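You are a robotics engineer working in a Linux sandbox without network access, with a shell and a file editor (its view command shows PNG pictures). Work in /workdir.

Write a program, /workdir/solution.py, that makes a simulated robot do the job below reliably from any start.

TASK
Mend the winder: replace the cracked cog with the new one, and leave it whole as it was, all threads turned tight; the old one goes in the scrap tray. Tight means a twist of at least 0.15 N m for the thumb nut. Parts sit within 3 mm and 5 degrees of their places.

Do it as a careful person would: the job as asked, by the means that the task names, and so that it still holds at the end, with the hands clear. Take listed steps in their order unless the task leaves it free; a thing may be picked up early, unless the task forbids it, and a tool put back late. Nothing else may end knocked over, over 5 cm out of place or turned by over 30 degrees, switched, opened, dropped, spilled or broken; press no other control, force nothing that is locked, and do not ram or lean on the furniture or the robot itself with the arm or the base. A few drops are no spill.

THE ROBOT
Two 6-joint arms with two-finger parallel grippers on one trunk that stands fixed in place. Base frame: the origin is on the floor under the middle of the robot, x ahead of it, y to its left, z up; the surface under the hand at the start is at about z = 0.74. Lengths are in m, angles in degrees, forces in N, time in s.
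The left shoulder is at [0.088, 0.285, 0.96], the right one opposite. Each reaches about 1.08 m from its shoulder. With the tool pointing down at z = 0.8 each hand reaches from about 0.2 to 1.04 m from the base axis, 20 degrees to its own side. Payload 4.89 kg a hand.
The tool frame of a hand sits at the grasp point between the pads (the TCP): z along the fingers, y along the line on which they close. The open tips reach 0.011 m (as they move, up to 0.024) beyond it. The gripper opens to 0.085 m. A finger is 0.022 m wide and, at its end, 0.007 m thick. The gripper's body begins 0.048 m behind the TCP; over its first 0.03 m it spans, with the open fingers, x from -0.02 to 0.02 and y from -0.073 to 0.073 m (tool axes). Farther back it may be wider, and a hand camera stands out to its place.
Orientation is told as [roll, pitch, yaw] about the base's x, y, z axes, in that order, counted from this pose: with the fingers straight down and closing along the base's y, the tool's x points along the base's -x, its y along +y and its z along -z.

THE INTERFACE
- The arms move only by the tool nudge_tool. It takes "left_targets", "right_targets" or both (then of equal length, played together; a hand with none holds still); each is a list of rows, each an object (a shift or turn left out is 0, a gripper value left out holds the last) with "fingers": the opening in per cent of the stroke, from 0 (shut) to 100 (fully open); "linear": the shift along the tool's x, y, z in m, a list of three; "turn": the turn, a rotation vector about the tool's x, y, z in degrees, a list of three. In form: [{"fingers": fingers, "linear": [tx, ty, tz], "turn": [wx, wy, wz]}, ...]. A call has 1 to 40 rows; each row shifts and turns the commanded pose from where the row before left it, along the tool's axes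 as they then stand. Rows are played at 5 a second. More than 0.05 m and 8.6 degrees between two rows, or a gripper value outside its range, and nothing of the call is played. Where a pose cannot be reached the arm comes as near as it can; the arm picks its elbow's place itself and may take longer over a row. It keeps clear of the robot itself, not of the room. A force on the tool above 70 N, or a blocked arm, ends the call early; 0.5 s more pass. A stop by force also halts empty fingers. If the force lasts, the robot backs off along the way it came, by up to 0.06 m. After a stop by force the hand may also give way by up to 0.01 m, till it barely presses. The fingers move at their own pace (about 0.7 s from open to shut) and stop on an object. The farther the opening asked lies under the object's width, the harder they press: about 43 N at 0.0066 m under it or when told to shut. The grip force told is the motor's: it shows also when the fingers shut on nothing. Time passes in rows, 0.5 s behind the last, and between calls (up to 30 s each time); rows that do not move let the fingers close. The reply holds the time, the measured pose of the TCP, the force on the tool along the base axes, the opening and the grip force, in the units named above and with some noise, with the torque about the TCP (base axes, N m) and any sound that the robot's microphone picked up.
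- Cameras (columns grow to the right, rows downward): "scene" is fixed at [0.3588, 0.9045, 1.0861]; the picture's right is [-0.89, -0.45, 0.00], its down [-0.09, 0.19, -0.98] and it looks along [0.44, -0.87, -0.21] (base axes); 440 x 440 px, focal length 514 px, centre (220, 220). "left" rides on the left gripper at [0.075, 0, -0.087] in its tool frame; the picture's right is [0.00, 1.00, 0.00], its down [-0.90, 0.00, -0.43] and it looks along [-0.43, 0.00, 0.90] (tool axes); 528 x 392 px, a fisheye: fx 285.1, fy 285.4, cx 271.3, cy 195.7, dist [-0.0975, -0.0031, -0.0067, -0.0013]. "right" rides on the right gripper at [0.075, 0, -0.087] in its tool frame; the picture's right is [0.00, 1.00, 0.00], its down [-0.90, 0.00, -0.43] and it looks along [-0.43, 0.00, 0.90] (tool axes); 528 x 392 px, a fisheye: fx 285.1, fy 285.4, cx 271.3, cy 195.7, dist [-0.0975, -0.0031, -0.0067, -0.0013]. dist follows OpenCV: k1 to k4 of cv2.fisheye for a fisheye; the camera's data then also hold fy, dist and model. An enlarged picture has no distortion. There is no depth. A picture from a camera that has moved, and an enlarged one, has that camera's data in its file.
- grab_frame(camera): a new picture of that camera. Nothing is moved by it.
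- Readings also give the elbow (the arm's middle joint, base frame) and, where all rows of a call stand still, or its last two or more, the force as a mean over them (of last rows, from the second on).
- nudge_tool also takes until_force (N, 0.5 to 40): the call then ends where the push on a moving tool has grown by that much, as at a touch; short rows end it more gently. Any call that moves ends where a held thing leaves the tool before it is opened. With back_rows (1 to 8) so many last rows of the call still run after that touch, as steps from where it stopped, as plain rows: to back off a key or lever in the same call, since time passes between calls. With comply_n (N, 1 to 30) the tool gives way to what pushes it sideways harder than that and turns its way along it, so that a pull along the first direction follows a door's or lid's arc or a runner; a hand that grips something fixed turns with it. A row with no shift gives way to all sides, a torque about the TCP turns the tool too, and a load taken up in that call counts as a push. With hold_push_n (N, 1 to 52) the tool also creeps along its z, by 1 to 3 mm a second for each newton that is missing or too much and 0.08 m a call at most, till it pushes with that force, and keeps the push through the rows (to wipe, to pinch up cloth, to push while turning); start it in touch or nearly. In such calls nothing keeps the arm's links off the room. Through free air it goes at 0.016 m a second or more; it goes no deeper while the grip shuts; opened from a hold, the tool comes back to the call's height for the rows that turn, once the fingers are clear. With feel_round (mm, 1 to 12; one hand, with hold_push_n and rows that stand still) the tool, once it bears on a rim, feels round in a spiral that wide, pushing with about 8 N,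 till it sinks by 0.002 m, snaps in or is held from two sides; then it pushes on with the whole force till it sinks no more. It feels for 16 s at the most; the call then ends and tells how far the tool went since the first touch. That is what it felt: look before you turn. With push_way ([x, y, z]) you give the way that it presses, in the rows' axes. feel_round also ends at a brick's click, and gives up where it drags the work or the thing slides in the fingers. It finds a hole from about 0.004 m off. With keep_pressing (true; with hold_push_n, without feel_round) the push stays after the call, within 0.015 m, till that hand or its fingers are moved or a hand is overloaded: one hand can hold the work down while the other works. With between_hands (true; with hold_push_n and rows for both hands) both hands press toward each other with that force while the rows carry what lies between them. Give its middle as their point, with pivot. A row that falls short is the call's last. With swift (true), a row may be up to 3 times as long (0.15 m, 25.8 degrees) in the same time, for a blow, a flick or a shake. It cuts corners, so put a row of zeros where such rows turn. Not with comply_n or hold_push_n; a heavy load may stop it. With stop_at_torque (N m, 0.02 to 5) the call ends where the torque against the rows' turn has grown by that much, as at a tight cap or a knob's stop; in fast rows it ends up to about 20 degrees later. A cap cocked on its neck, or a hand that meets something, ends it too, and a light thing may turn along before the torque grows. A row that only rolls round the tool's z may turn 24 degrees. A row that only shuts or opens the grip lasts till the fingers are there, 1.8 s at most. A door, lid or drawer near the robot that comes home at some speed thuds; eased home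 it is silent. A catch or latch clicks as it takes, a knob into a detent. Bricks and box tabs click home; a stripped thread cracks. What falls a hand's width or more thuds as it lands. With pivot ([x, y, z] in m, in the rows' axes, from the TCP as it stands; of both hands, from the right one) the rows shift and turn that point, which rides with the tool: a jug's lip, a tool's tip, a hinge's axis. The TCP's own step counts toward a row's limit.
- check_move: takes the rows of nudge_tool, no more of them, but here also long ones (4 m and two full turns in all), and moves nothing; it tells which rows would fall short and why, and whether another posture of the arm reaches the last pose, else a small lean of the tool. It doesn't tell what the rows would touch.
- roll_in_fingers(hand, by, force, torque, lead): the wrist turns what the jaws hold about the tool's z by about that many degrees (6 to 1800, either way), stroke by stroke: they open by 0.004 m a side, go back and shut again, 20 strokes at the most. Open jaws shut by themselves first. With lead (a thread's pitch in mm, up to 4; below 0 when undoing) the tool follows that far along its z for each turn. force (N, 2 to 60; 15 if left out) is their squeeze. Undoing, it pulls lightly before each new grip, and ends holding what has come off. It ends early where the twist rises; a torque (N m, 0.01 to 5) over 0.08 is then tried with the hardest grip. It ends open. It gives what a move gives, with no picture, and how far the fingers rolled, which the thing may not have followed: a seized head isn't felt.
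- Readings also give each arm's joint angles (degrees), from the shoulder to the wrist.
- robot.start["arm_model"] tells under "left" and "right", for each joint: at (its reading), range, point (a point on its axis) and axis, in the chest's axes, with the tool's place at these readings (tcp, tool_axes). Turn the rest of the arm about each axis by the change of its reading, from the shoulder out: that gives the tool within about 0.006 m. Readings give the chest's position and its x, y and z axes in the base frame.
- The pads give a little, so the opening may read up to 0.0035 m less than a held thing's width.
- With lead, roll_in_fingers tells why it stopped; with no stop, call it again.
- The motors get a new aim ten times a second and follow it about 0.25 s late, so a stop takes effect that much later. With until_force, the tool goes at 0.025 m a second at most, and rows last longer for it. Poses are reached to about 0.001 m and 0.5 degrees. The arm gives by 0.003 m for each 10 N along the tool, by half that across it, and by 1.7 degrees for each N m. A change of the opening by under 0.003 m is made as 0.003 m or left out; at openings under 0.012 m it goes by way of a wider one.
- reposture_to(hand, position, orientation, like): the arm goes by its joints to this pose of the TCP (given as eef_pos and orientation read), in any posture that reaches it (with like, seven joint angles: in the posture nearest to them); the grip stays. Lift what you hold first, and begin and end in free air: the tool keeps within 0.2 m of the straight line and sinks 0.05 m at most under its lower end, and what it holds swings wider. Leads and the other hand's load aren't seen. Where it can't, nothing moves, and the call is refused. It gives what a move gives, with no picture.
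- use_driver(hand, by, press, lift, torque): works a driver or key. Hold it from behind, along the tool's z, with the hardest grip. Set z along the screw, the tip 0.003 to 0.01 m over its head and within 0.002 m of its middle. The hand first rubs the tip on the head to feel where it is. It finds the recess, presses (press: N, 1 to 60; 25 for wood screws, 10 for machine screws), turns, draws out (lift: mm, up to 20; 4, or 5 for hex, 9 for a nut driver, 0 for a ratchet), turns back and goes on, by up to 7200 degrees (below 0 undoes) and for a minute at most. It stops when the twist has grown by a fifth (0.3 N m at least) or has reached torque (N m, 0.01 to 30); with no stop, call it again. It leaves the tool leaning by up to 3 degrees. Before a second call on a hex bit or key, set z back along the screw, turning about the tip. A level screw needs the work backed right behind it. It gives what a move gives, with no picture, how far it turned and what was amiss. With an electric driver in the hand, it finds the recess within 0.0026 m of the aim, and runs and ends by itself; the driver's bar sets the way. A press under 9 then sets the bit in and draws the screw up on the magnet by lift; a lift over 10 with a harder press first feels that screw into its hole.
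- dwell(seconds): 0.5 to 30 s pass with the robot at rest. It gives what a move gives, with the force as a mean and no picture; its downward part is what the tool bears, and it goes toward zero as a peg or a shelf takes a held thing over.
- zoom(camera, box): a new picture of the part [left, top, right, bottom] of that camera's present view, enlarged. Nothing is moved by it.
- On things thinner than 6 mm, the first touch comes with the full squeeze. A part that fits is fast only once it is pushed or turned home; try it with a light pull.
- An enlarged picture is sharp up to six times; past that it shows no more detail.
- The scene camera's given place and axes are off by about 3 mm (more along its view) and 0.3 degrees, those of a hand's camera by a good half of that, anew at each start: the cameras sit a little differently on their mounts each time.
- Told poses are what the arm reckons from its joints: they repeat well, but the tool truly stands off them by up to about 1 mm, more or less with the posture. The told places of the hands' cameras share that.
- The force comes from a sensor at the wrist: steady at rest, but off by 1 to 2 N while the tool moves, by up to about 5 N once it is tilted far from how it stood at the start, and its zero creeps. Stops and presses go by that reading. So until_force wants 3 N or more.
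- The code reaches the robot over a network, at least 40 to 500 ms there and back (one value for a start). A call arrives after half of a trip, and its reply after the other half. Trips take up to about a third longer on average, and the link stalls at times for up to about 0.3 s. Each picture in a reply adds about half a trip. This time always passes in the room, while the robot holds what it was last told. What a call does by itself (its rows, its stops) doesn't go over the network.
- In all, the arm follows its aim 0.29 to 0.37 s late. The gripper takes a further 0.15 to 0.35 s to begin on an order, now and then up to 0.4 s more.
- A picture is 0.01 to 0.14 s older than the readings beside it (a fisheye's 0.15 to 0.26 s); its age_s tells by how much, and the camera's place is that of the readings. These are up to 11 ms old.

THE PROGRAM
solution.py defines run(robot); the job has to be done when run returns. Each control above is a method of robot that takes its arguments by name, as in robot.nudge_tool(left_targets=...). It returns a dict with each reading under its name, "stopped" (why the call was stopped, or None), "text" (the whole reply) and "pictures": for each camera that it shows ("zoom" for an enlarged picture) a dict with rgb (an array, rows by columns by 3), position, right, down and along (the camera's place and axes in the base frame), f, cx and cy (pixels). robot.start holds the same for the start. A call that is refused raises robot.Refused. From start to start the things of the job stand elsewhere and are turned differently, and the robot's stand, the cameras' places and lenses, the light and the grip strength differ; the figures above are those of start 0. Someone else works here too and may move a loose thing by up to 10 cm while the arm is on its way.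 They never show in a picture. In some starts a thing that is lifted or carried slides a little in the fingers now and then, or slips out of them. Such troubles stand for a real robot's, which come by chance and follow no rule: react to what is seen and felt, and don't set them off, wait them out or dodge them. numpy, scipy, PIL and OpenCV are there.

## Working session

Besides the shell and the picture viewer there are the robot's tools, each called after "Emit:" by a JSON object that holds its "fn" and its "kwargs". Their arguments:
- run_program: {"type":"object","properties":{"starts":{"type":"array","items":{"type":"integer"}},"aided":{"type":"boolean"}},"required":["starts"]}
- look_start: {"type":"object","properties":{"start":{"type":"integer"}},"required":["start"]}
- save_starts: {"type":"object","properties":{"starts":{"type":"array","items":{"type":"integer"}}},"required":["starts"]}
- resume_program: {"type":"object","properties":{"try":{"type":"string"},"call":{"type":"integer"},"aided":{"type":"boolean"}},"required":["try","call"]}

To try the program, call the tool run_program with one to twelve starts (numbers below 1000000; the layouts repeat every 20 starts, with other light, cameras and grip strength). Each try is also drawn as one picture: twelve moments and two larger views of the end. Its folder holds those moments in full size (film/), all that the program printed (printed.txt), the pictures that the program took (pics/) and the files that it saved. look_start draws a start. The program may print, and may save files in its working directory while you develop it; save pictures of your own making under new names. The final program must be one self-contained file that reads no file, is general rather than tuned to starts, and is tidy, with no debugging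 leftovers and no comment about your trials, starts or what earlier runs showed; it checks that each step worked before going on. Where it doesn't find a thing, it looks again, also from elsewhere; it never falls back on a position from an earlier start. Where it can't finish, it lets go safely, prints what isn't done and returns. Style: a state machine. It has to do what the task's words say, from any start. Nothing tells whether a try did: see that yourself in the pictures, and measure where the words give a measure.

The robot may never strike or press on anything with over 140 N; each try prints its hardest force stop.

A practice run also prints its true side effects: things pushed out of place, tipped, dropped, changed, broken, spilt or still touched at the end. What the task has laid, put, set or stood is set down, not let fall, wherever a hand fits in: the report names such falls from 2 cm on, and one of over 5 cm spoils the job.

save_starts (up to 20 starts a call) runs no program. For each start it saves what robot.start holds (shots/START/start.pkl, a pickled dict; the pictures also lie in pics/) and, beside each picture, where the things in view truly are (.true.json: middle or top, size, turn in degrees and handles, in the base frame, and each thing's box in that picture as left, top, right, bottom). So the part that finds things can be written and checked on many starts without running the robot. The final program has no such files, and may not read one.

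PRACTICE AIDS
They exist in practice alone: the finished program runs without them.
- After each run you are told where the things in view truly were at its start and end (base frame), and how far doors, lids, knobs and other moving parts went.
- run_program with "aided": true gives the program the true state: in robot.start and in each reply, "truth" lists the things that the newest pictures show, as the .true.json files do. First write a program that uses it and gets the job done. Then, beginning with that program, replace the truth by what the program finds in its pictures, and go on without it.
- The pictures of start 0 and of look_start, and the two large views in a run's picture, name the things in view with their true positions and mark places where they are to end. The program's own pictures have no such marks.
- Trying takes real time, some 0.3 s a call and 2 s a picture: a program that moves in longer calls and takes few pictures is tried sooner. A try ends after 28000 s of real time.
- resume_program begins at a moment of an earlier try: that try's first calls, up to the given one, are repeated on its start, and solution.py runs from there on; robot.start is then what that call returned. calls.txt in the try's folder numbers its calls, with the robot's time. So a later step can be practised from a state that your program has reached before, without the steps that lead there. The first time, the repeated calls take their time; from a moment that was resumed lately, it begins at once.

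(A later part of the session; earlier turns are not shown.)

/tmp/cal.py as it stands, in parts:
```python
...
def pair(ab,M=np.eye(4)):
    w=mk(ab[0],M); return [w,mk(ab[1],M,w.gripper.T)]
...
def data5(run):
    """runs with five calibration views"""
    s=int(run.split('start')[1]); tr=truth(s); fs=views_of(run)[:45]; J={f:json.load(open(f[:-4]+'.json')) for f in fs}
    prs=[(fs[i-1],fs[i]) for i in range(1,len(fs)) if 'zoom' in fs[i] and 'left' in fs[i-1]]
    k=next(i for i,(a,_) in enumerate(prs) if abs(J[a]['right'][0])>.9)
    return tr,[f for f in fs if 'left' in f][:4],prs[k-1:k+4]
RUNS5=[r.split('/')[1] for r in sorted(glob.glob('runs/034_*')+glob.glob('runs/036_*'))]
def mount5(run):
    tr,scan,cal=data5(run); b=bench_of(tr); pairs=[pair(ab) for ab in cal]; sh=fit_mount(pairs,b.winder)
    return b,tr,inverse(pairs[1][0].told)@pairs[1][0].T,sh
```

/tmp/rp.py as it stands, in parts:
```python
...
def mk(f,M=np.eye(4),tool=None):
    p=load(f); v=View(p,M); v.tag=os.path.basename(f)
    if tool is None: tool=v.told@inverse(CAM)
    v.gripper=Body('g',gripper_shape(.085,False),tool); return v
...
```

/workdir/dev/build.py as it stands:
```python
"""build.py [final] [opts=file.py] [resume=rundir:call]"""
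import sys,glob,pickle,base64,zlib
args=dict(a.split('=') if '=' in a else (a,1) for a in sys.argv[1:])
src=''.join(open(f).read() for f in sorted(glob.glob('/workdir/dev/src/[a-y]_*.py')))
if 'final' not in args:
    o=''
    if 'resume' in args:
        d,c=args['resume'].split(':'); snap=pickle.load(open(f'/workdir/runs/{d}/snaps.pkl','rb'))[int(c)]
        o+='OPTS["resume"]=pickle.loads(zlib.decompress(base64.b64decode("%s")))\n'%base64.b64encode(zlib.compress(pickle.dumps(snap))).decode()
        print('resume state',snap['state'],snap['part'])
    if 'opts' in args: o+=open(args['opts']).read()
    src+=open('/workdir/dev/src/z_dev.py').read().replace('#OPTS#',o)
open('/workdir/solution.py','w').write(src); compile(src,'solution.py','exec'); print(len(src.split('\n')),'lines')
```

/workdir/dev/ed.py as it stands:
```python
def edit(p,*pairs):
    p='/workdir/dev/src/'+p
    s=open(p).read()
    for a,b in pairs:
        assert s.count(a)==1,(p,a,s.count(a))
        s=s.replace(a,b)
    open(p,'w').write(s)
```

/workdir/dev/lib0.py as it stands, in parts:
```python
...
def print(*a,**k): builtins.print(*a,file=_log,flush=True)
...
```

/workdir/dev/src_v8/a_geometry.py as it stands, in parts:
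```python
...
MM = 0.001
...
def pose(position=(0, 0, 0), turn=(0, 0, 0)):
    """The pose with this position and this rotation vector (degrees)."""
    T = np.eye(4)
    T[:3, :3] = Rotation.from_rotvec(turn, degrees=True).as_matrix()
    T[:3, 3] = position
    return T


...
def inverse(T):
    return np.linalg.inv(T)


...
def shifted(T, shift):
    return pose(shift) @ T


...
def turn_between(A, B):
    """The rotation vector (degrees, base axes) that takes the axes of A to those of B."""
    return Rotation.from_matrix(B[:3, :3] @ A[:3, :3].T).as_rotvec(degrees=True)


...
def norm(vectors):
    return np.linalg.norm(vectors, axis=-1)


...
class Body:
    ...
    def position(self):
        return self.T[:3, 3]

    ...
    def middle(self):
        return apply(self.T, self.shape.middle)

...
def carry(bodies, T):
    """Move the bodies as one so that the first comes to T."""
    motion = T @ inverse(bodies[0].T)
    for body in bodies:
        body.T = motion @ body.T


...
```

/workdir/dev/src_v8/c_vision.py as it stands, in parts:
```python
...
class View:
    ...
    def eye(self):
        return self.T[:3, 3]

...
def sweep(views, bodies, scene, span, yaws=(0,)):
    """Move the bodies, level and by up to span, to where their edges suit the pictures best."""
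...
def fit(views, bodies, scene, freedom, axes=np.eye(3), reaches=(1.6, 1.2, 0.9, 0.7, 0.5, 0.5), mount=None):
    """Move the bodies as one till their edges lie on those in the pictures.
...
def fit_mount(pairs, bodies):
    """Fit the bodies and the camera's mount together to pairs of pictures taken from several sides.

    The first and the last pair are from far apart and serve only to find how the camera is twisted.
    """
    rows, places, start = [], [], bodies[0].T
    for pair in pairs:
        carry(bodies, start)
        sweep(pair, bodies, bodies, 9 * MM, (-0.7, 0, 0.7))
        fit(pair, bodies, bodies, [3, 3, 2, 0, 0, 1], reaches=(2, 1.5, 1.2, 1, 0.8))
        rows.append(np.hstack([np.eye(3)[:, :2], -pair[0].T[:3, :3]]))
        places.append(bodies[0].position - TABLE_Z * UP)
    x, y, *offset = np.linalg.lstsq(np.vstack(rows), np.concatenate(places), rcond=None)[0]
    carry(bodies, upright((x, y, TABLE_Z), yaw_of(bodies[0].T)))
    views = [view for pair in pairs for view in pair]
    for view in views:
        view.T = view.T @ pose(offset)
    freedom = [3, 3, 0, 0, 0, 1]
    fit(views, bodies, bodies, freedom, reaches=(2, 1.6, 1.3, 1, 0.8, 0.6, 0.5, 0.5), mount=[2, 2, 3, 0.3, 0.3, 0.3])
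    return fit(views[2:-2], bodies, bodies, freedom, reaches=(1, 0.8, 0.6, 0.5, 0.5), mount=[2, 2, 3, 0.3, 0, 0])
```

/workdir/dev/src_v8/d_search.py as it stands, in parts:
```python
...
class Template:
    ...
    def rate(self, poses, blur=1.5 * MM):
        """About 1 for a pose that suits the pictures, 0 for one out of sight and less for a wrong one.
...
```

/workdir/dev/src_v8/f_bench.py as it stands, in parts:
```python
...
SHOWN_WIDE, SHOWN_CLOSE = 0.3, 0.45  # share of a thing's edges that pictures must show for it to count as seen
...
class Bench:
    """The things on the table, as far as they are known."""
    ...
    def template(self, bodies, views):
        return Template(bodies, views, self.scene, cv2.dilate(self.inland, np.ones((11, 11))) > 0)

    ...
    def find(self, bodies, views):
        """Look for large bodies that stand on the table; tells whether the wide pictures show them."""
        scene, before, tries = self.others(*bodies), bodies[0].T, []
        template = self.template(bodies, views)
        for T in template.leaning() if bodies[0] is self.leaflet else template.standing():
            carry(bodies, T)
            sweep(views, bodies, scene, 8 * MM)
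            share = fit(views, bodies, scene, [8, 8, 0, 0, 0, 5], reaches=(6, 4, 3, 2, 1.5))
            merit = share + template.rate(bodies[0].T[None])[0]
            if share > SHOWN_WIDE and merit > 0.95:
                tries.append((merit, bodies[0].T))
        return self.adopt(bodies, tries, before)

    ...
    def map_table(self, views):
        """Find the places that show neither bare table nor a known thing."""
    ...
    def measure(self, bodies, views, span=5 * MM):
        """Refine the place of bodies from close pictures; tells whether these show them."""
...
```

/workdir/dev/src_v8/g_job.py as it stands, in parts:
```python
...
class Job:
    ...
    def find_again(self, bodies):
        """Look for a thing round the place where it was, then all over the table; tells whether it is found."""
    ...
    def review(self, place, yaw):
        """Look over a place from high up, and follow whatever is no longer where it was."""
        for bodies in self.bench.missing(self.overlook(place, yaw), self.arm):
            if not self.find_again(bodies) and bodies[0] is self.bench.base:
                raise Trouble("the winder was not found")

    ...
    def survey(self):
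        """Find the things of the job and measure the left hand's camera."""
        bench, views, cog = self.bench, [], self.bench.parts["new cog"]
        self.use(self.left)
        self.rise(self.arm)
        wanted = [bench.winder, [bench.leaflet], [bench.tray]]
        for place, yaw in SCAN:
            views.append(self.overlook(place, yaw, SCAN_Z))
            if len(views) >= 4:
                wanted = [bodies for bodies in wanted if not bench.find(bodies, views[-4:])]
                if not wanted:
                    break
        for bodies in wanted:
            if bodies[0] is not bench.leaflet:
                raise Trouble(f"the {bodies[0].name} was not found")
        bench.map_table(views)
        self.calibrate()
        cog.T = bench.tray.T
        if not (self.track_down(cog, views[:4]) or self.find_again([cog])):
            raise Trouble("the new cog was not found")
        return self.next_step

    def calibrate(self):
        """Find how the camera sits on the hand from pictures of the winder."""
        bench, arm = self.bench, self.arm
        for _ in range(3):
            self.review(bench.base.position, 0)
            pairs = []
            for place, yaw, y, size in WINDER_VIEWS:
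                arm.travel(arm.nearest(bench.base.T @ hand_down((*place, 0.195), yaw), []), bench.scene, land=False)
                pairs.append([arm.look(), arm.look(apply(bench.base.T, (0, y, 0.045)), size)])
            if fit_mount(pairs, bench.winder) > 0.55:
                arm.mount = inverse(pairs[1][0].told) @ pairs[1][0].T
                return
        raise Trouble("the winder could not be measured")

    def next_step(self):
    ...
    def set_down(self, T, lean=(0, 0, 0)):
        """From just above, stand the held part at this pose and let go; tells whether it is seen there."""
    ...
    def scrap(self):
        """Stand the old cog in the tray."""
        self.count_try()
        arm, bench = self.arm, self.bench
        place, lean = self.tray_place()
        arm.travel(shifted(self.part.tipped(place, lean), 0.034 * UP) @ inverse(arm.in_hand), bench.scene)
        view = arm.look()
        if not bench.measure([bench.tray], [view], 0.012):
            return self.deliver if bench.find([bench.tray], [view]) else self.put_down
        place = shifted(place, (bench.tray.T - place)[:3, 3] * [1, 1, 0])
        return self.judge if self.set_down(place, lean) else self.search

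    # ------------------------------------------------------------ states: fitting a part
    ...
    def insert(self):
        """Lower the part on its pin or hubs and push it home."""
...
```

```bash
cd /workdir && python3 - <<'E'
import sys; sys.path.insert(0,'dev'); from ed import edit
edit('f_bench.py',
('''            if share > SHOWN_WIDE and merit > 0.95:
''','''            if merit > 0.95:
'''))
edit('g_job.py',
('''        for _ in range(3):
            self.review(bench.base.position, 0)
            pairs = []
''','''        for _ in range(3):
            pairs = []
'''),
('''                arm.mount = inverse(pairs[1][0].told) @ pairs[1][0].T
                return
''','''                arm.mount = inverse(pairs[1][0].told) @ pairs[1][0].T
                return
            self.find_again(bench.winder)
'''),
('''        if not bench.measure([bench.tray], [view], 0.012):
            return self.deliver if bench.find([bench.tray], [view]) else self.put_down
        place = shifted(place, (bench.tray.T - place)[:3, 3] * [1, 1, 0])
        return self.judge if self.set_down(place, lean) else self.search
''','''        if not (bench.measure([bench.tray], [view], 0.012) or bench.find([bench.tray], [view])):
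            return self.put_down
        shift = (bench.tray.T - place)[:3, 3] * [1, 1, 0]
        if norm(shift) > 0.02:
            return self.deliver
        return self.judge if self.set_down(shifted(place, shift), lean) else self.search
'''))
E
cat > /tmp/k28.py <<'E'
import sys; sys.path.insert(0,'/tmp')
from cal import *
from multiprocessing import Pool
def one(a):
    run,seed=a; rng=np.random.default_rng(seed); b0,tr,M0,_=mount5(run); _,scan,cal=data5(run)
    E=pose(rng.choice([-1,1],3)*[3.5,3.5,9]*MM,rng.choice([-1,1],3)*.45)   # the mount error to be found
    def bend(v): v.told=v.told@M0@inverse(E); v.T=v.told.copy(); return v
    b=Bench(); V=[bend(mk(f)) for f in scan]; txt=f'{run} E {E[:3,3]*1e3}'
    for bodies in (b.winder,[b.leaflet],[b.tray]):
        ok=b.find(bodies,V); r=b.template(bodies,V).rate(bodies[0].T[None])[0]; T=bodies[0].T
        s=fit(V,bodies,b.scene,[1,1,0,0,0,.5],reaches=(1.5,)); carry(bodies,T); txt+=f' {ok} {s:.2f}+{r:.2f}'
    txt+=f' off {(b.base.position-b0.base.position)[:2]*1e3}'
    pairs=[[bend(v) for v in pair(ab)] for ab in cal]; sh=fit_mount(pairs,b.winder); D=inverse(E)@inverse(pairs[1][0].told)@pairs[1][0].T
    return txt+f' mount {sh:.2f} {D[:3,3]*1e3} {turn_between(np.eye(4),D)}'
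with Pool(2) as P:
    for t in P.imap(one,[(r,i) for i,r in enumerate(RUNS5)]): print(t,flush=True)
E
timeout 575 python3 /tmp/k28.py
```

```text
034_start34 E [3.5 3.5 9. ] True 0.41+0.76 False 0.12+0.07 True 0.55+0.86 off [-8.06 -0.58] mount 0.74 [-0.06 -0.   -0.  ] [0.   0.01 0.02]
034_start35 E [-3.5  3.5  9. ] True 0.55+0.88 True 0.64+0.42 True 0.64+0.92 off [-3.27  6.83] mount 0.77 [-0.08 -0.07 -0.03] [-0.01  0.01  0.02]
034_start36 E [ 3.5 -3.5 -9. ] True 0.34+0.70 False 0.00+0.01 True 0.31+0.89 off [ 3.3  -2.09] mount 0.69 [-0.16  0.17  0.12] [ 0.03  0.08 -0.09]
034_start43 E [ 3.5 -3.5 -9. ] True 0.39+0.65 False 0.16+0.02 True 0.34+0.73 off [-1.2  -5.53] mount 0.76 [-0.12  0.04  0.04] [ 0.01  0.04 -0.01]
034_start49 E [3.5 3.5 9. ] True 0.36+0.71 False 0.14+0.01 True 0.37+0.96 off [-2.27 -6.81] mount 0.75 [ 0.18 -0.13 -0.13] [-0.03 -0.03 -0.02]
034_start50 E [ 3.5  3.5 -9. ] True 0.39+0.59 True 0.71+0.41 True 0.30+0.94 off [ 1.15 -5.7 ] mount 0.73 [ 0.01 -0.01 -0.02] [-0.01  0.02 -0.04]
034_start54 E [-3.5  3.5  9. ] True 0.38+0.73 True 0.67+0.38 True 0.56+0.76 off [-7.72  0.14] mount 0.66 [ 0.11 -0.07 -0.03] [-0.01 -0.05  0.04]
034_start59 E [3.5 3.5 9. ] True 0.50+0.73 True 0.72+0.40 True 0.37+0.92 off [-4.02 -7.24] mount 0.71 [ 0.24 -0.19 -0.11] [-0.05 -0.05 -0.03]
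034_start60 E [ 3.5 -3.5 -9. ] True 0.57+0.74 True 0.75+0.35 True 0.31+0.97 off [ 9.93 -1.7 ] mount 0.77 [-0.1   0.03  0.01] [0.01 0.02 0.01]
034_start64 E [-3.5  3.5  9. ] True 0.44+0.77 False 0.06+0.03 True 0.53+0.92 off [-8.19  5.5 ] mount 0.66 [-0.19 -0.43 -0.57] [-0.13  0.09 -0.05]
036_start68 E [ 3.5  3.5 -9. ] False 0.00+0.00 False 0.06+0.01 True 0.40+0.98 off [-701.11 -160.03] mount 0.09 [   0.35  302.34 -661.59] [ 0.82 -0.56  0.08]
036_start69 E [-3.5 -3.5  9. ] True 0.41+0.76 False 0.14+0.02 True 0.38+0.96 off [-0.71  0.34] mount 0.79 [ 0.18 -0.04 -0.07] [-0.01 -0.04 -0.01]
036_start70 E [ 3.5 -3.5  9. ] False 0.00+0.00 False 0.00+0.00 True 0.45+1.07 off [-650.43 -209.94] mount 0.01 [  -0.49  326.54 -673.76] [-0.24  0.45  0.48]
036_start71 E [3.5 3.5 9. ] True 0.39+0.77 False 0.01+0.01 True 0.49+0.84 off [-2.55 -0.74] mount 0.79 [ 0.01 -0.06 -0.03] [-0.02  0.   -0.01]
036_start72 E [-3.5  3.5  9. ] True 0.49+0.81 True 0.69+0.39 True 0.54+1.12 off [-8.96  6.34] mount 0.50 [ 1.5  -1.8  -0.93] [-0.12  0.02 -0.03]
036_start73 E [3.5 3.5 9. ] True 0.46+0.77 False 0.00+0.01 True 0.54+0.79 off [-3.18 -0.22] mount 0.72 [-0.26 -0.11 -0.08] [-0.03  0.04  0.06]
036_start74 E [3.5 3.5 9. ] True 0.47+0.70 True 0.71+0.38 True 0.45+0.83 off [-7.64 -6.92] mount 0.59 [-0.09 -0.27 -0.27] [ 0.03 -0.09  0.05]
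036_start75 E [ 3.5  3.5 -9. ] True 0.29+0.68 False 0.00+0.01 True 0.33+0.73 off [-2.35 -0.49] mount 0.70 [-0.19  0.1   0.17] [ 0.01  0.08 -0.07]
036_start76 E [ 3.5 -3.5 -9. ] True 0.41+0.76 True 0.84+0.30 True 0.43+0.93 off [ 9.29 -5.93] mount 0.45 [-1.2   1.91  0.58] [-0.04  0.03 -0.03]
036_start77 E [ 3.5 -3.5 -9. ] True 0.53+0.76 True 0.75+0.30 True 0.37+1.05 off [ 9.84 -1.65] mount 0.75 [-0.06 -0.06 -0.05] [-0.01  0.01  0.01]
036_start78 E [ 3.5 -3.5 -9. ] True 0.37+0.74 False 0.08+0.01 True 0.44+0.85 off [ 2.65 -6.61] mount 0.67 [0.04 0.04 0.06] [ 0.02 -0.06  0.11]
036_start79 E [-3.5  3.5 -9. ] True 0.35+0.68 False 0.03+0.00 True 0.26+0.91 off [0.98 1.18] mount 0.73 [-0.12  0.06  0.04] [ 0.01  0.05 -0.04]
```

```bash
cd /workdir && python3 - <<'E'
import sys; sys.path.insert(0,'dev'); from ed import edit
edit('f_bench.py',('if merit > 0.95:','if merit > 0.85:'))
edit('c_vision.py',('sweep(pair, bodies, bodies, 9 * MM, (-0.7, 0, 0.7))','sweep(pair, bodies, bodies, 14 * MM, (-0.7, 0, 0.7))'))
edit('g_job.py',
('''        bench.map_table(views)
        self.calibrate()
        cog.T = bench.tray.T
''','''        self.calibrate()
        for view in views:
            view.T = view.told @ self.arm.mount
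        for body in bench.leaflet, bench.tray:
            bench.find([body], views[:4])
        bench.map_table(views)
        cog.T = bench.tray.T
'''))
E
cat > /tmp/k28.py <<'E'
import sys; sys.path.insert(0,'/tmp')
from cal import *
from multiprocessing import Pool
def one(a):
    run,seed=a; rng=np.random.default_rng(seed); b0,tr,M0,sh0=mount5(run); _,scan,cal=data5(run)
    E=pose(rng.choice([-1,1],3)*[3.5,3.5,9]*MM,rng.choice([-1,1],3)*.45)   # the mount error to be found
    def bend(v): v.told=v.told@M0@inverse(E); v.T=v.told.copy(); return v
    b=Bench(); V=[bend(mk(f)) for f in scan]; txt=f'{run} {sh0:.2f}'
    for bodies in (b.winder,[b.leaflet],[b.tray]): txt+=f' {b.find(bodies,V)}'
    T=b.leaflet.T
    pairs=[[bend(v) for v in pair(ab)] for ab in cal]; sh=fit_mount(pairs,b.winder); M=inverse(pairs[1][0].told)@pairs[1][0].T; D=inverse(E)@M
    txt+=f' mount {sh:.2f} {D[:3,3]*1e3}'
    for v in V: v.T=v.told@M
    for body in b.leaflet,b.tray: txt+=f' {b.find([body],V)}'
    return txt+f" leaflet moved {norm(T[:3,3]-b.leaflet.position)*1e3:.0f} off {(b.leaflet.middle[:2]-tr['leaflet']['centre'][:2])*1e3 if 'leaflet' in tr else ''} tray off {(b.tray.position[:2]-tr['scrap tray']['centre'][:2])*1e3}"
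with Pool(2) as P:
    for t in P.imap(one,[(r,i) for i,r in enumerate(RUNS5)]): print(t,flush=True)
E
timeout 578 python3 /tmp/k28.py
```

```text
034_start34 0.74 True False True mount 0.74 [-0.05 -0.01 -0.  ] True True leaflet moved 1156 off  tray off [0.61 0.55]
034_start35 0.77 True True True mount 0.77 [-0.08 -0.07 -0.03] True True leaflet moved 5 off  tray off [-1.4   2.34]
034_start36 0.70 True False True mount 0.69 [-0.18  0.15  0.11] True True leaflet moved 1160 off  tray off [1.18 1.47]
034_start43 0.76 True False True mount 0.76 [-0.12  0.04  0.04] True True leaflet moved 1280 off  tray off [2.32 0.5 ]
034_start49 0.74 True False True mount 0.75 [ 0.16 -0.13 -0.11] True True leaflet moved 1275 off  tray off [ 2.15 -0.03]
034_start50 0.73 True True True mount 0.73 [ 0.03 -0.01 -0.01] True True leaflet moved 1 off  tray off [ 0.06 -0.15]
034_start54 0.66 True True True mount 0.66 [ 0.1  -0.07 -0.03] True True leaflet moved 7 off  tray off [3.19 2.27]
034_start59 0.71 True True True mount 0.71 [ 0.23 -0.18 -0.11] True True leaflet moved 3 off  tray off [ 1.28 -0.34]
034_start60 0.77 True True True mount 0.77 [-0.09  0.01 -0.  ] True True leaflet moved 9 off  tray off [1.83 1.32]
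034_start64 0.69 True True True mount 0.69 [-0.06  0.2   0.09] True True leaflet moved 13 off  tray off [1.22 1.14]
036_start68 0.75 True False True mount 0.74 [0.13 0.03 0.06] True True leaflet moved 1175 off  tray off [2.57 0.39]
036_start69 0.79 True False True mount 0.79 [ 0.19 -0.04 -0.06] False True leaflet moved 0 off  tray off [1.41 0.13]
036_start70 0.78 True False True mount 0.78 [-0.12 -0.19 -0.09] True True leaflet moved 1145 off  tray off [-0.5  -0.64]
036_start71 0.78 True True True mount 0.78 [-0.01 -0.05 -0.02] True True leaflet moved 6 off  tray off [2.04 1.61]
036_start72 0.79 True True True mount 0.78 [-0.04  0.03  0.01] True True leaflet moved 10 off  tray off [1.55 1.98]
036_start73 0.72 True False True mount 0.72 [-0.24 -0.13 -0.07] True True leaflet moved 1092 off [-21.55  -5.71] tray off [0.12 2.01]
036_start74 0.74 True True True mount 0.74 [ 0.12 -0.02 -0.  ] True True leaflet moved 9 off  tray off [0.41 0.25]
036_start75 0.70 True False True mount 0.70 [-0.2   0.06  0.17] True True leaflet moved 1102 off  tray off [0.94 4.36]
036_start76 0.78 True True True mount 0.78 [ 0.12 -0.06 -0.02] True True leaflet moved 10 off  tray off [0.7  1.58]
036_start77 0.75 True True True mount 0.75 [-0.01 -0.08 -0.03] True True leaflet moved 8 off  tray off [0.62 1.24]
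036_start78 0.66 True False True mount 0.67 [0.03 0.05 0.06] True True leaflet moved 1187 off  tray off [0.49 3.37]
036_start79 0.73 True True True mount 0.73 [-0.16  0.08  0.05] True True leaflet moved 7 off  tray off [1.68 0.33]
```

```bash
cd /workdir && python3 dev/build.py final && awk 'length>120' solution.py | wc -l && wc -l solution.py && mkdir -p /tmp/imp && cd /tmp/imp && python3 -c "import runpy; runpy.run_path('/workdir/solution.py')" && cd /workdir && cp solution.py dev/final_v9.py && diff dev/final_v8.py dev/final_v9.py
```

```text
1904 lines
0
1903 solution.py
682c682
<         sweep(pair, bodies, bodies, 9 * MM, (-0.7, 0, 0.7))
---
>         sweep(pair, bodies, bodies, 14 * MM, (-0.7, 0, 0.7))
1215c1215
<             if share > SHOWN_WIDE and merit > 0.95:
---
>             if merit > 0.85:
1516d1515
<         bench.map_table(views)
1517a1517,1521
>         for view in views:
>             view.T = view.told @ self.arm.mount
>         for body in bench.leaflet, bench.tray:
>             bench.find([body], views[:4])
>         bench.map_table(views)
1527d1530
<             self.review(bench.base.position, 0)
1534a1538
>             self.find_again(bench.winder)
1720,1723c1724,1729
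<         if not bench.measure([bench.tray], [view], 0.012):
<             return self.deliver if bench.find([bench.tray], [view]) else self.put_down
<         place = shifted(place, (bench.tray.T - place)[:3, 3] * [1, 1, 0])
<         return self.judge if self.set_down(place, lean) else self.search
---
>         if not (bench.measure([bench.tray], [view], 0.012) or bench.find([bench.tray], [view])):
>             return self.put_down
>         shift = (bench.tray.T - place)[:3, 3] * [1, 1, 0]
>         if norm(shift) > 0.02:
>             return self.deliver
>         return self.judge if self.set_down(shifted(place, shift), lean) else self.search
```

```bash
cd /workdir && sed -n 1190,1240p solution.py && sed -n 1440,1903p solution.py
```

```text
    # ------------------------------------------------------------ seeing

    def template(self, bodies, views):
        return Template(bodies, views, self.scene, cv2.dilate(self.inland, np.ones((11, 11))) > 0)

    def adopt(self, bodies, tries, before):
        """Put the bodies at the best plausible one of these (merit, pose) pairs; tells whether there is one."""
        for _, T in sorted(tries, key=lambda entry: -entry[0]):
            carry(bodies, T)
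            if self.plausible(bodies):
                self.scene = self.others(*bodies) + bodies
                return True
        carry(bodies, before)
        return False

    def find(self, bodies, views):
        """Look for large bodies that stand on the table; tells whether the wide pictures show them."""
        scene, before, tries = self.others(*bodies), bodies[0].T, []
        template = self.template(bodies, views)
        for T in template.leaning() if bodies[0] is self.leaflet else template.standing():
            carry(bodies, T)
            sweep(views, bodies, scene, 8 * MM)
            share = fit(views, bodies, scene, [8, 8, 0, 0, 0, 5], reaches=(6, 4, 3, 2, 1.5))
            merit = share + template.rate(bodies[0].T[None])[0]
            if merit > 0.85:
                tries.append((merit, bodies[0].T))
        return self.adopt(bodies, tries, before)

    def spots(self, part, views):
        """Places at which the wide pictures may show a part, the likeliest first."""
        template, spots = self.template([part], views), []
        poses = template.fallen(part.resting_turns()) + template.standing()
        for T in sorted(poses, key=lambda T: -template.rate(T[None])[0]):
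            middle = apply(T, part.shape.middle)
            if all(norm(middle - spot) > part.shape.radius for spot in spots) and middle[2] > TABLE_Z - 0.02:
                spots.append(middle)
        return spots

    def guesses(self, part, spot, template):
        """Poses from which to fit a part that is thought to lie at a spot."""
        poses, terrain = template.fallen(part.resting_turns(), spot), Terrain(self.others(part), 0)
        middle = apply(poses[0], part.shape.middle) if poses else spot
        if part.kind is COVERS:
            flips = [turned(np.eye(4), turn, COVER.middle) for turn in np.vstack([np.zeros(3), 180 * np.eye(3)])]
            poses = [T @ flip for T in poses for flip in flips if tilt_of(T @ flip) < 90]
        for rest, yaw in product(part.resting_turns().as_rotvec(degrees=True), range(0, 360, 24)):
            T = upright((0, 0, 0), yaw) @ pose(turn=rest)
            if part.kind is not COVERS and (part.shape.period == 360 or yaw < 50 or 20 < tilt_of(T) < 160):
                T = shifted(T, middle - apply(T, part.shape.middle))
                sunk = TABLE_Z - apply(T, part.shape.points)[:, 2].min()
    def rise(self, arm):
        above = shifted(arm.aim, max(SCAN_Z - arm.aim[2, 3], 0) * UP)
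        arm.travel(arm.nearest(above, []), self.bench.scene, land=False)

    def park(self, arm):
        self.rise(arm)
        arm.travel(hand_down((0.42, 0.52 if arm is self.left else -0.52, 1.08)), self.bench.scene, 0.085)

    def use(self, arm):
        if arm is not self.arm:
            self.park(self.arm)
            self.arm = arm

    def overlook(self, place, yaw, z=TABLE_Z + 0.22):
        """Bring the working hand over a place, or as near to that as it gets, and take a wide picture."""
        arm, scene = self.arm, self.bench.scene
        arm.travel(arm.nearest(hand_down((*place[:2], z), yaw), scene), scene, 0.085, land=False)
        return arm.look()

    def track_down(self, part, views):
        """Look closely, from three sides, at the spots where wide pictures may show a part."""
        spots = self.bench.spots(part, views)[:4]
        if all(norm(part.middle - spot) > 0.02 for spot in spots):
            spots.append(part.middle)
        for spot in spots:
            wide, close = [], []
            for yaw in (-90, 0, 90):
                wide.append(self.overlook(apply(upright(spot, yaw), (-0.04, 0, 0)), yaw))
                close.append(self.arm.look(spot, part.shape.radius + 0.025))
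            if self.bench.identify(part, spot, wide, close):
                return True
        return False

    def find_again(self, bodies):
        """Look for a thing round the place where it was, then all over the table; tells whether it is found."""
        self.use(self.left)
        body = bodies[0]
        print(f"Looking for the {body.name} again.")
        for places in ([(body.middle, yaw) for yaw in (-90, 0, 90)], SCAN[:4], SCAN[4:]):
            views = [self.overlook(place, yaw, SCAN_Z - 0.04) for place, yaw in places]
            if self.track_down(body, views) if isinstance(body, Part) else self.bench.find(bodies, views):
                return True
        return False

    def review(self, place, yaw):
        """Look over a place from high up, and follow whatever is no longer where it was."""
        for bodies in self.bench.missing(self.overlook(place, yaw), self.arm):
            if not self.find_again(bodies) and bodies[0] is self.bench.base:
                raise Trouble("the winder was not found")

    def standoff(self):
        """How far back from the grasp the finger tips are well clear of the part."""
        return 0.04 - apply(inverse(self.grasp.T), self.part.shape.points)[:, 2].min()

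    def draw_back(self):
        """Open the fingers and take them off the part, along their axis."""
        self.arm.set_fingers(self.grasp.opening)
        self.arm.move([self.arm.along(-self.standoff())])

    # ------------------------------------------------------------ states: finding things

    def survey(self):
        """Find the things of the job and measure the left hand's camera."""
        bench, views, cog = self.bench, [], self.bench.parts["new cog"]
        self.use(self.left)
        self.rise(self.arm)
        wanted = [bench.winder, [bench.leaflet], [bench.tray]]
        for place, yaw in SCAN:
            views.append(self.overlook(place, yaw, SCAN_Z))
            if len(views) >= 4:
                wanted = [bodies for bodies in wanted if not bench.find(bodies, views[-4:])]
                if not wanted:
                    break
        for bodies in wanted:
            if bodies[0] is not bench.leaflet:
                raise Trouble(f"the {bodies[0].name} was not found")
        self.calibrate()
        for view in views:
            view.T = view.told @ self.arm.mount
        for body in bench.leaflet, bench.tray:
            bench.find([body], views[:4])
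        bench.map_table(views)
        cog.T = bench.tray.T
        if not (self.track_down(cog, views[:4]) or self.find_again([cog])):
            raise Trouble("the new cog was not found")
        return self.next_step

    def calibrate(self):
        """Find how the camera sits on the hand from pictures of the winder."""
        bench, arm = self.bench, self.arm
        for _ in range(3):
            pairs = []
            for place, yaw, y, size in WINDER_VIEWS:
                arm.travel(arm.nearest(bench.base.T @ hand_down((*place, 0.195), yaw), []), bench.scene, land=False)
                pairs.append([arm.look(), arm.look(apply(bench.base.T, (0, y, 0.045)), size)])
            if fit_mount(pairs, bench.winder) > 0.55:
                arm.mount = inverse(pairs[1][0].told) @ pairs[1][0].T
                return
            self.find_again(bench.winder)
        raise Trouble("the winder could not be measured")

    def next_step(self):
        if not self.steps:
            return self.inspect
        self.task, name = self.steps[0]
        self.part, self.tries, self.secured = self.bench.parts[name], 0, False
        return self.locate

    def step_done(self):
        self.steps.pop(0)
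        return self.next_step

    def judge(self):
        """Go on to the next step if the part, as just seen, is where it has to end."""
        if self.task == "scrap":
            return self.step_done if self.bench.in_tray(self.part) else self.locate
        return self.step_done if self.secured and self.bench.in_place(self.part) else self.locate

    def taker(self):
        """The arm that is to bring the part to its goal."""
        tray = self.bench.tray.position
        if self.task == "scrap" and tray[1] < 0 and not self.left.reaches(hand_down(tray + 0.15 * UP), []):
            return self.right
        return self.left

    def tray_place(self):
        """How the held part goes in the tray.  Only the arm that is best placed leans out to a far one."""
        return self.bench.tray_place(self.arm, self.grasp, (0, 15, 30) if self.arm is self.taker() else (0,))

    def choose_grasp(self):
        """Choose the arm and its grasp; tells whether there is one."""
        bench, part = self.bench, self.part
        arms = [self.left] if part.seated else sorted((self.left, self.right), key=lambda arm: arm is not self.taker())
        for upright_only, arm in product((True, False), arms):
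            self.grasp = bench.grasp(arm, part, upright_only)
            if self.grasp:
                self.use(arm)
                return True
        return False

    def locate(self):
        """Look at the part from high up, then from just above it."""
        self.count_try()
        bench, part = self.bench, self.part
        if not self.choose_grasp():
            return self.search if part.seated else self.slide_out
        self.review(part.middle, lean_and_yaw(part.T @ self.grasp.T)[2])
        if not self.choose_grasp():
            return self.locate
        arm, grasp, believed = self.arm, self.grasp, part.T
        arm.travel(believed @ grasp.T @ pose(-self.standoff() * UP), bench.scene, grasp.opening)
        views = [arm.close_up(part)]
        if part.seated and not bench.measure(bench.winder, [arm.look()] + views):
            return self.search
        if not bench.measure([part], views, (2 if part.seated else 6) * MM):
            return self.search
        if part.seated and part.untouched:
            bench.note_seat(part)
        if grasp.pinch.closing == "round" and tilt_of(part.T) < 20:
            shift = apply(part.T, grasp.point) - apply(believed, grasp.point)
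            grasp.T = inverse(part.T) @ shifted(believed @ grasp.T, shift)
        return self.take

    def search(self):
        """Look for a part that is not where it was thought to be."""
        self.count_try()
        self.use(self.left)
        if self.part.seated:
            self.review(self.bench.base.position, 0)
        if not self.find_again([self.part]):
            raise Trouble(f"the {self.part.name} was not found")
        return self.judge

    def slide_out(self):
        """Put the shut fingers lightly on a part that they cannot get round, and slide it into the open."""
        self.use(self.left)
        arm, points = self.arm, self.part.points
        top = points[points[:, 2] > points[:, 2].max() - MM].mean(0)
        tools = (hand_down(top + finger_tip(0) * UP, yaw) for yaw in (0, 90, -90, 45, -45))
        around = self.bench.obstacles(self.part)
        tool = max(tools, key=lambda T: clearance(T, 0, around))
        if arm.reaches(tool, self.bench.others(self.part)):
            arm.travel(shifted(tool, 0.02 * UP), self.bench.scene, 0)
            if not arm.probe(shifted(tool, -5 * MM * UP), 3.5):
                arm.play([{}] * 4 + arm.rows([shifted(arm.aim, 0.035 * self.bench.way_out(self.part))], 2 * MM),
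                         hold_push_n=5)
                arm.aim = arm.tool
            arm.move([arm.along(-0.05)])
        return self.search

    def recover(self):
        """Take the hand away from a part that it has lost."""
        print(f"The {self.part.name} slipped out of the fingers.")
        self.part.seated = False
        self.draw_back()
        return self.search

    # ------------------------------------------------------------ states: taking a part

    def take(self):
        """Reach down and shut the fingers on the part."""
        arm, part = self.arm, self.part
        tool = part.T @ self.grasp.T
        arm.settle(tool @ pose(-(self.standoff() - 8 * MM) * UP))
        if not arm.probe(tool, 6, 5 * MM) and norm(arm.tool[:3, 3] - tool[:3, 3]) > 2 * MM:
            self.draw_back()
            return self.search
        arm.settle(tool)
        arm.set_fingers(0)
        part.untouched = self.secured = False
        if not arm.grips(self.grasp.pinch):
            self.draw_back()
            return self.search
        return self.unscrew if part.seated and part.kind is NUTS else self.lift

    def unscrew(self):
        """Undo a nut by half turns till a light pull takes it off."""
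        arm, nut = self.arm, self.part
        for _ in range(20):
            arm.roll(90, -PITCH * (90 - yaw_of(arm.aim)) / 360, 0)
            if not arm.grips(NUT_PINCH):
                return self.recover
            nut.T = arm.tool @ inverse(self.grasp.T)
            if self.above_seat() > 5.2 * MM and not arm.tug():
                nut.T = arm.tool @ inverse(self.grasp.T)
                return self.lift
            arm.roll(-90, 0, NUT_OPENING)
        raise Trouble(f"the {nut.name} does not come off")

    def lift(self):
        """Draw the part off whatever it sits on."""
        arm, part, point = self.arm, self.part, self.grasp.point
        in_hand = inverse(self.grasp.T)
        off = apply(inverse(arm.tool) @ part.T, point) - apply(in_hand, point)
        arm.hold(part, shifted(in_hand, off * [1, 0, 1]))
        height = part.kind.rise * MM - self.above_seat() + 8 * MM if part.seated else 12 * MM
        part.seated = False
        if not arm.probe(shifted(arm.aim, height * UP), 18 if part.kind is CRANKS else 8, 3 * MM):
            self.draw_back()
            return self.search
        return self.deliver

    def deliver(self):
        """Decide where the held part goes."""
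        if self.task == "fit" and self.arm is self.left and self.grasp.upright:
            return self.fit_part
        if self.task == "scrap" and self.tray_place():
            return self.scrap
        return self.put_down

    # ------------------------------------------------------------ states: setting a part down

    def set_down(self, T, lean=(0, 0, 0)):
        """From just above, stand the held part at this pose and let go; tells whether it is seen there."""
        arm, part = self.arm, self.part
        self.bench.measure_grip(arm, self.grasp, [arm.close_up(part)])
        tool = part.tipped(T, lean) @ inverse(arm.in_hand)
        arm.move([shifted(tool, 12 * MM * UP)])
        arm.probe(shifted(tool, -8 * MM * UP), 3.5)
        part.T = shifted(T, (part.position - T[:3, 3]) * [1, 1, 0])
        self.draw_back()
        return self.bench.measure([part], [arm.close_up(part)])

    def put_down(self):
        """Stand the part on a free spot of the table: for later, for the other hand or for a better grip."""
        arm, part, bench = self.arm, self.part, self.bench
        wish = part.position
        if self.task == "take off":
            wish = apply(bench.base.T, (0, 0.29, 0) if part.kind is COVERS else (-0.125, part.seat[1, 3], 0))
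        place = bench.free_place(arm, self.grasp, wish, self.taker())
        if place is None:
            raise Trouble(f"there is no free place for the {part.name}")
        arm.travel(shifted(place, 0.014 * UP) @ inverse(arm.in_hand), bench.scene)
        if not self.set_down(place):
            return self.search
        return self.step_done if self.task == "take off" else self.locate

    def scrap(self):
        """Stand the old cog in the tray."""
        self.count_try()
        arm, bench = self.arm, self.bench
        place, lean = self.tray_place()
        arm.travel(shifted(self.part.tipped(place, lean), 0.034 * UP) @ inverse(arm.in_hand), bench.scene)
        view = arm.look()
        if not (bench.measure([bench.tray], [view], 0.012) or bench.find([bench.tray], [view])):
            return self.put_down
        shift = (bench.tray.T - place)[:3, 3] * [1, 1, 0]
        if norm(shift) > 0.02:
            return self.deliver
        return self.judge if self.set_down(shifted(place, shift), lean) else self.search

    # ------------------------------------------------------------ states: fitting a part

    def seated_tool(self, above=0.0):
        """The tool pose with which the held part is so far above its seat."""
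        part, period, seat = self.part, self.part.shape.period, self.bench.seat(self.part)
        tool = seat @ inverse(self.arm.in_hand)
        turn = part.kind.yaw - lean_and_yaw(tool)[2]
        return shifted(turned(tool, (turn - (wrap(turn, period) if period else 0)) * UP, seat[:3, 3]), above * UP)

    def above_seat(self):
        """How far the part is above its seat."""
        return (self.part.T - self.bench.seat(self.part))[2, 3]

    def fit_part(self):
        """Hold the part over its seat, measure both and line them up."""
        self.count_try()
        arm, part, bench, kind = self.arm, self.part, self.bench, self.part.kind
        arm.travel(self.seated_tool((kind.rise + 14) * MM) @ pose((-kind.peek * MM, 0, 0)), bench.scene)
        target = bench.seat(part)[:3, 3] + kind.rise * MM * UP
        views = [arm.look(), arm.look((target + part.position) / 2, min(part.shape.radius + 0.022, 0.09))]
        if not bench.measure(bench.winder, views):
            return self.fit_part if bench.find(bench.winder, views[:1]) else self.put_down
        if not bench.measure_grip(arm, self.grasp, views[1:]) or tilt_of(self.seated_tool()) < 165:
            return self.put_down
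        arm.move([self.seated_tool((kind.rise + 9) * MM)])
        arm.settle(self.seated_tool((kind.rise + 3) * MM))
        return self.start_thread if kind is NUTS else self.insert

    def back_off(self):
        """Lift a part that would not go on; every other time it is then gripped anew."""
        print(f"The {self.part.name} did not go on.")
        self.arm.probe(shifted(self.arm.aim, ((self.part.kind.rise + 10) * MM - self.above_seat()) * UP), 12)
        return self.fit_part if self.tries % 2 == 0 else self.put_down

    def insert(self):
        """Lower the part on its pin or hubs and push it home."""
        arm, part, kind = self.arm, self.part, self.part.kind
        arm.probe(self.seated_tool(-MM), 5)
        if self.above_seat() > 3.5 * MM:
            arm.play([{}] * 3, hold_push_n=12, feel_round=4)
            arm.aim = arm.tool
        for twist in (4, -8, 12, -16) if kind is NEW_COGS else ():
            if 3.5 * MM < self.above_seat() < 13 * MM:
                arm.move([turned(shifted(arm.aim, MM * UP), twist * UP, part.position)])
                arm.probe(arm.along(self.above_seat() + MM), 5)
        if self.above_seat() > 3.5 * MM:
            return self.back_off
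        arm.probe(arm.along(0.01), 8, MM)
        self.draw_back()
        self.secured = True
        return self.snap_home if kind is CRANKS else self.check_seat

    def snap_home(self):
        """Press on the crank's hub with the shut fingers till it snaps in."""
        arm, start = self.arm, self.arm.aim
        above = self.bench.seat(self.part)[:3, 3] + (CRANK_HUB + finger_tip(0) + 8 * MM) * UP
        arm.set_fingers(0)
        arm.settle(hand_down(above, lean_and_yaw(start)[2]))
        arm.probe(arm.along(0.03), 30)
        self.secured = "snap" in arm.text
        arm.move([start])
        arm.set_fingers(self.grasp.opening)
        return self.check_seat

    def start_thread(self):
        """Set the nut on its stud and give it a first half turn under a light push."""
        arm = self.arm
        arm.probe(self.seated_tool(3 * MM), 3.5, MM)
        centre = apply(arm.tool, arm.in_hand[:3, 3] * [1, 0, 1])
        path = [shifted(turned(arm.aim, -7.5 * k * UP, centre), -min(k / 3, 1 + k / 20) * MM * UP)
                for k in range(1, 25)]
        arm.play(arm.rows(path, 0.01), stop_at_torque=0.2)
        return self.screw if arm.tug() else self.back_off

    def screw(self):
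        """Run the nut down by half turns till it meets the cover."""
        arm, nut, seat = self.arm, self.part, self.bench.seat(self.part)
        height, twist = np.clip(self.above_seat(), 5.5 * MM, 7 * MM), TIGHT
        arm.set_fingers(NUT_OPENING)
        arm.settle(hand_down(seat[:3, 3] + (height + self.grasp.T[2, 3]) * UP, -90))
        nut.seated = True
        for _ in range(18):
            arm.roll(90, 0, NUT_OPENING)
            sink = np.clip(height, 0, PITCH / 2)
            free = arm.roll(-90, sink, 0, 22.5 if height > 1.7 * MM else 6, stop_at_torque=0.15)
            if not arm.grips(NUT_PINCH):
                return self.recover
            height -= sink
            nut.T = shifted(seat, height * UP)
            if free:
                continue
            if not self.tighten(twist):
                twist = max(twist - 0.025, TIGHT_ENOUGH)
            elif height > 2.5 * MM:
                print(f"The {nut.name} binds above its seat.")
                return self.unscrew
            else:
                print(f"The {nut.name} is tightened to {twist:.2f} N m.")
                self.draw_back()
                self.secured = True
                return self.check_seat
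        self.draw_back()
        return self.search

    def tighten(self, twist):
        """Turn on in small steps; tells whether the nut took this twist."""
        arm, idle, twists = self.arm, [], []
        arm.roll(30, 0, NUT_OPENING)
        for _ in range(3):
            arm.rest()
            idle.append(arm.moment[2])
        arm.set_fingers(0)
        for _ in range(35):
            arm.play(arm.rows([turned(arm.aim, -2 * UP, arm.aim[:3, 3])], 0.01) + [{}] * 4)
            twists.append(arm.moment[2] - np.mean(idle))
            if sum(twists[-3:]) > 3 * twist:
                return True
        return False

    def seen_in_place(self, part):
        """Whether a close look shows the part on its seat."""
        bench, views = self.bench, [self.arm.look(), self.arm.close_up(part)]
        part.seated = False
        if bench.measure(bench.winder, views):
            part.T = bench.seat(part)
            part.seated = bench.measure([part], views[1:], 3 * MM) and bench.in_place(part)
        return part.seated

    def check_seat(self):
        return self.judge if self.seen_in_place(self.part) else self.search

    # ------------------------------------------------------------ states: the end

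    def inspect(self):
        """Look the finished work over, and take up again what is not as it should be."""
        bench, cog = self.bench, self.bench.parts["old cog"]
        self.use(self.left)
        self.review(bench.tray.position, 0)
        if not bench.in_tray(cog):
            self.steps.append(("scrap", cog.name))
        for part in bench.parts["core"], bench.parts["crank"]:
            self.review(part.middle, part.kind.yaw)
            if not (self.seen_in_place(part) or self.find_again([part]) and bench.in_place(part)):
                self.steps.append(("fit", part.name))
        self.inspections += 1
        if self.steps and self.inspections > 2:
            raise Trouble("things do not stay in their places")
        return self.next_step if self.steps else self.finish

    def finish(self):
        self.park(self.arm)
        print("The winder is mended and the old cog is in the scrap tray.")
        return None

    def give_up(self):
        """Set down what is held and take the hands away."""
        arm = self.arm
        with suppress(Trouble, arm.robot.Refused):
            if arm.held:
                arm.probe(shifted(arm.aim, -0.15 * UP), 4, 4 * MM)
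        with suppress(Trouble, arm.robot.Refused):
            arm.set_fingers(arm.opening + 0.012)
            self.park(arm)


def run(robot):
    job = Job(robot)
    try:
        job.run()
    except (Trouble, robot.Refused) as trouble:
        undone = ", ".join(f"{task} the {name}" for task, name in job.steps) or "the last look at the work"
        print(f"Stopped, because {trouble}. Not done: {undone}.")
        job.give_up()
```

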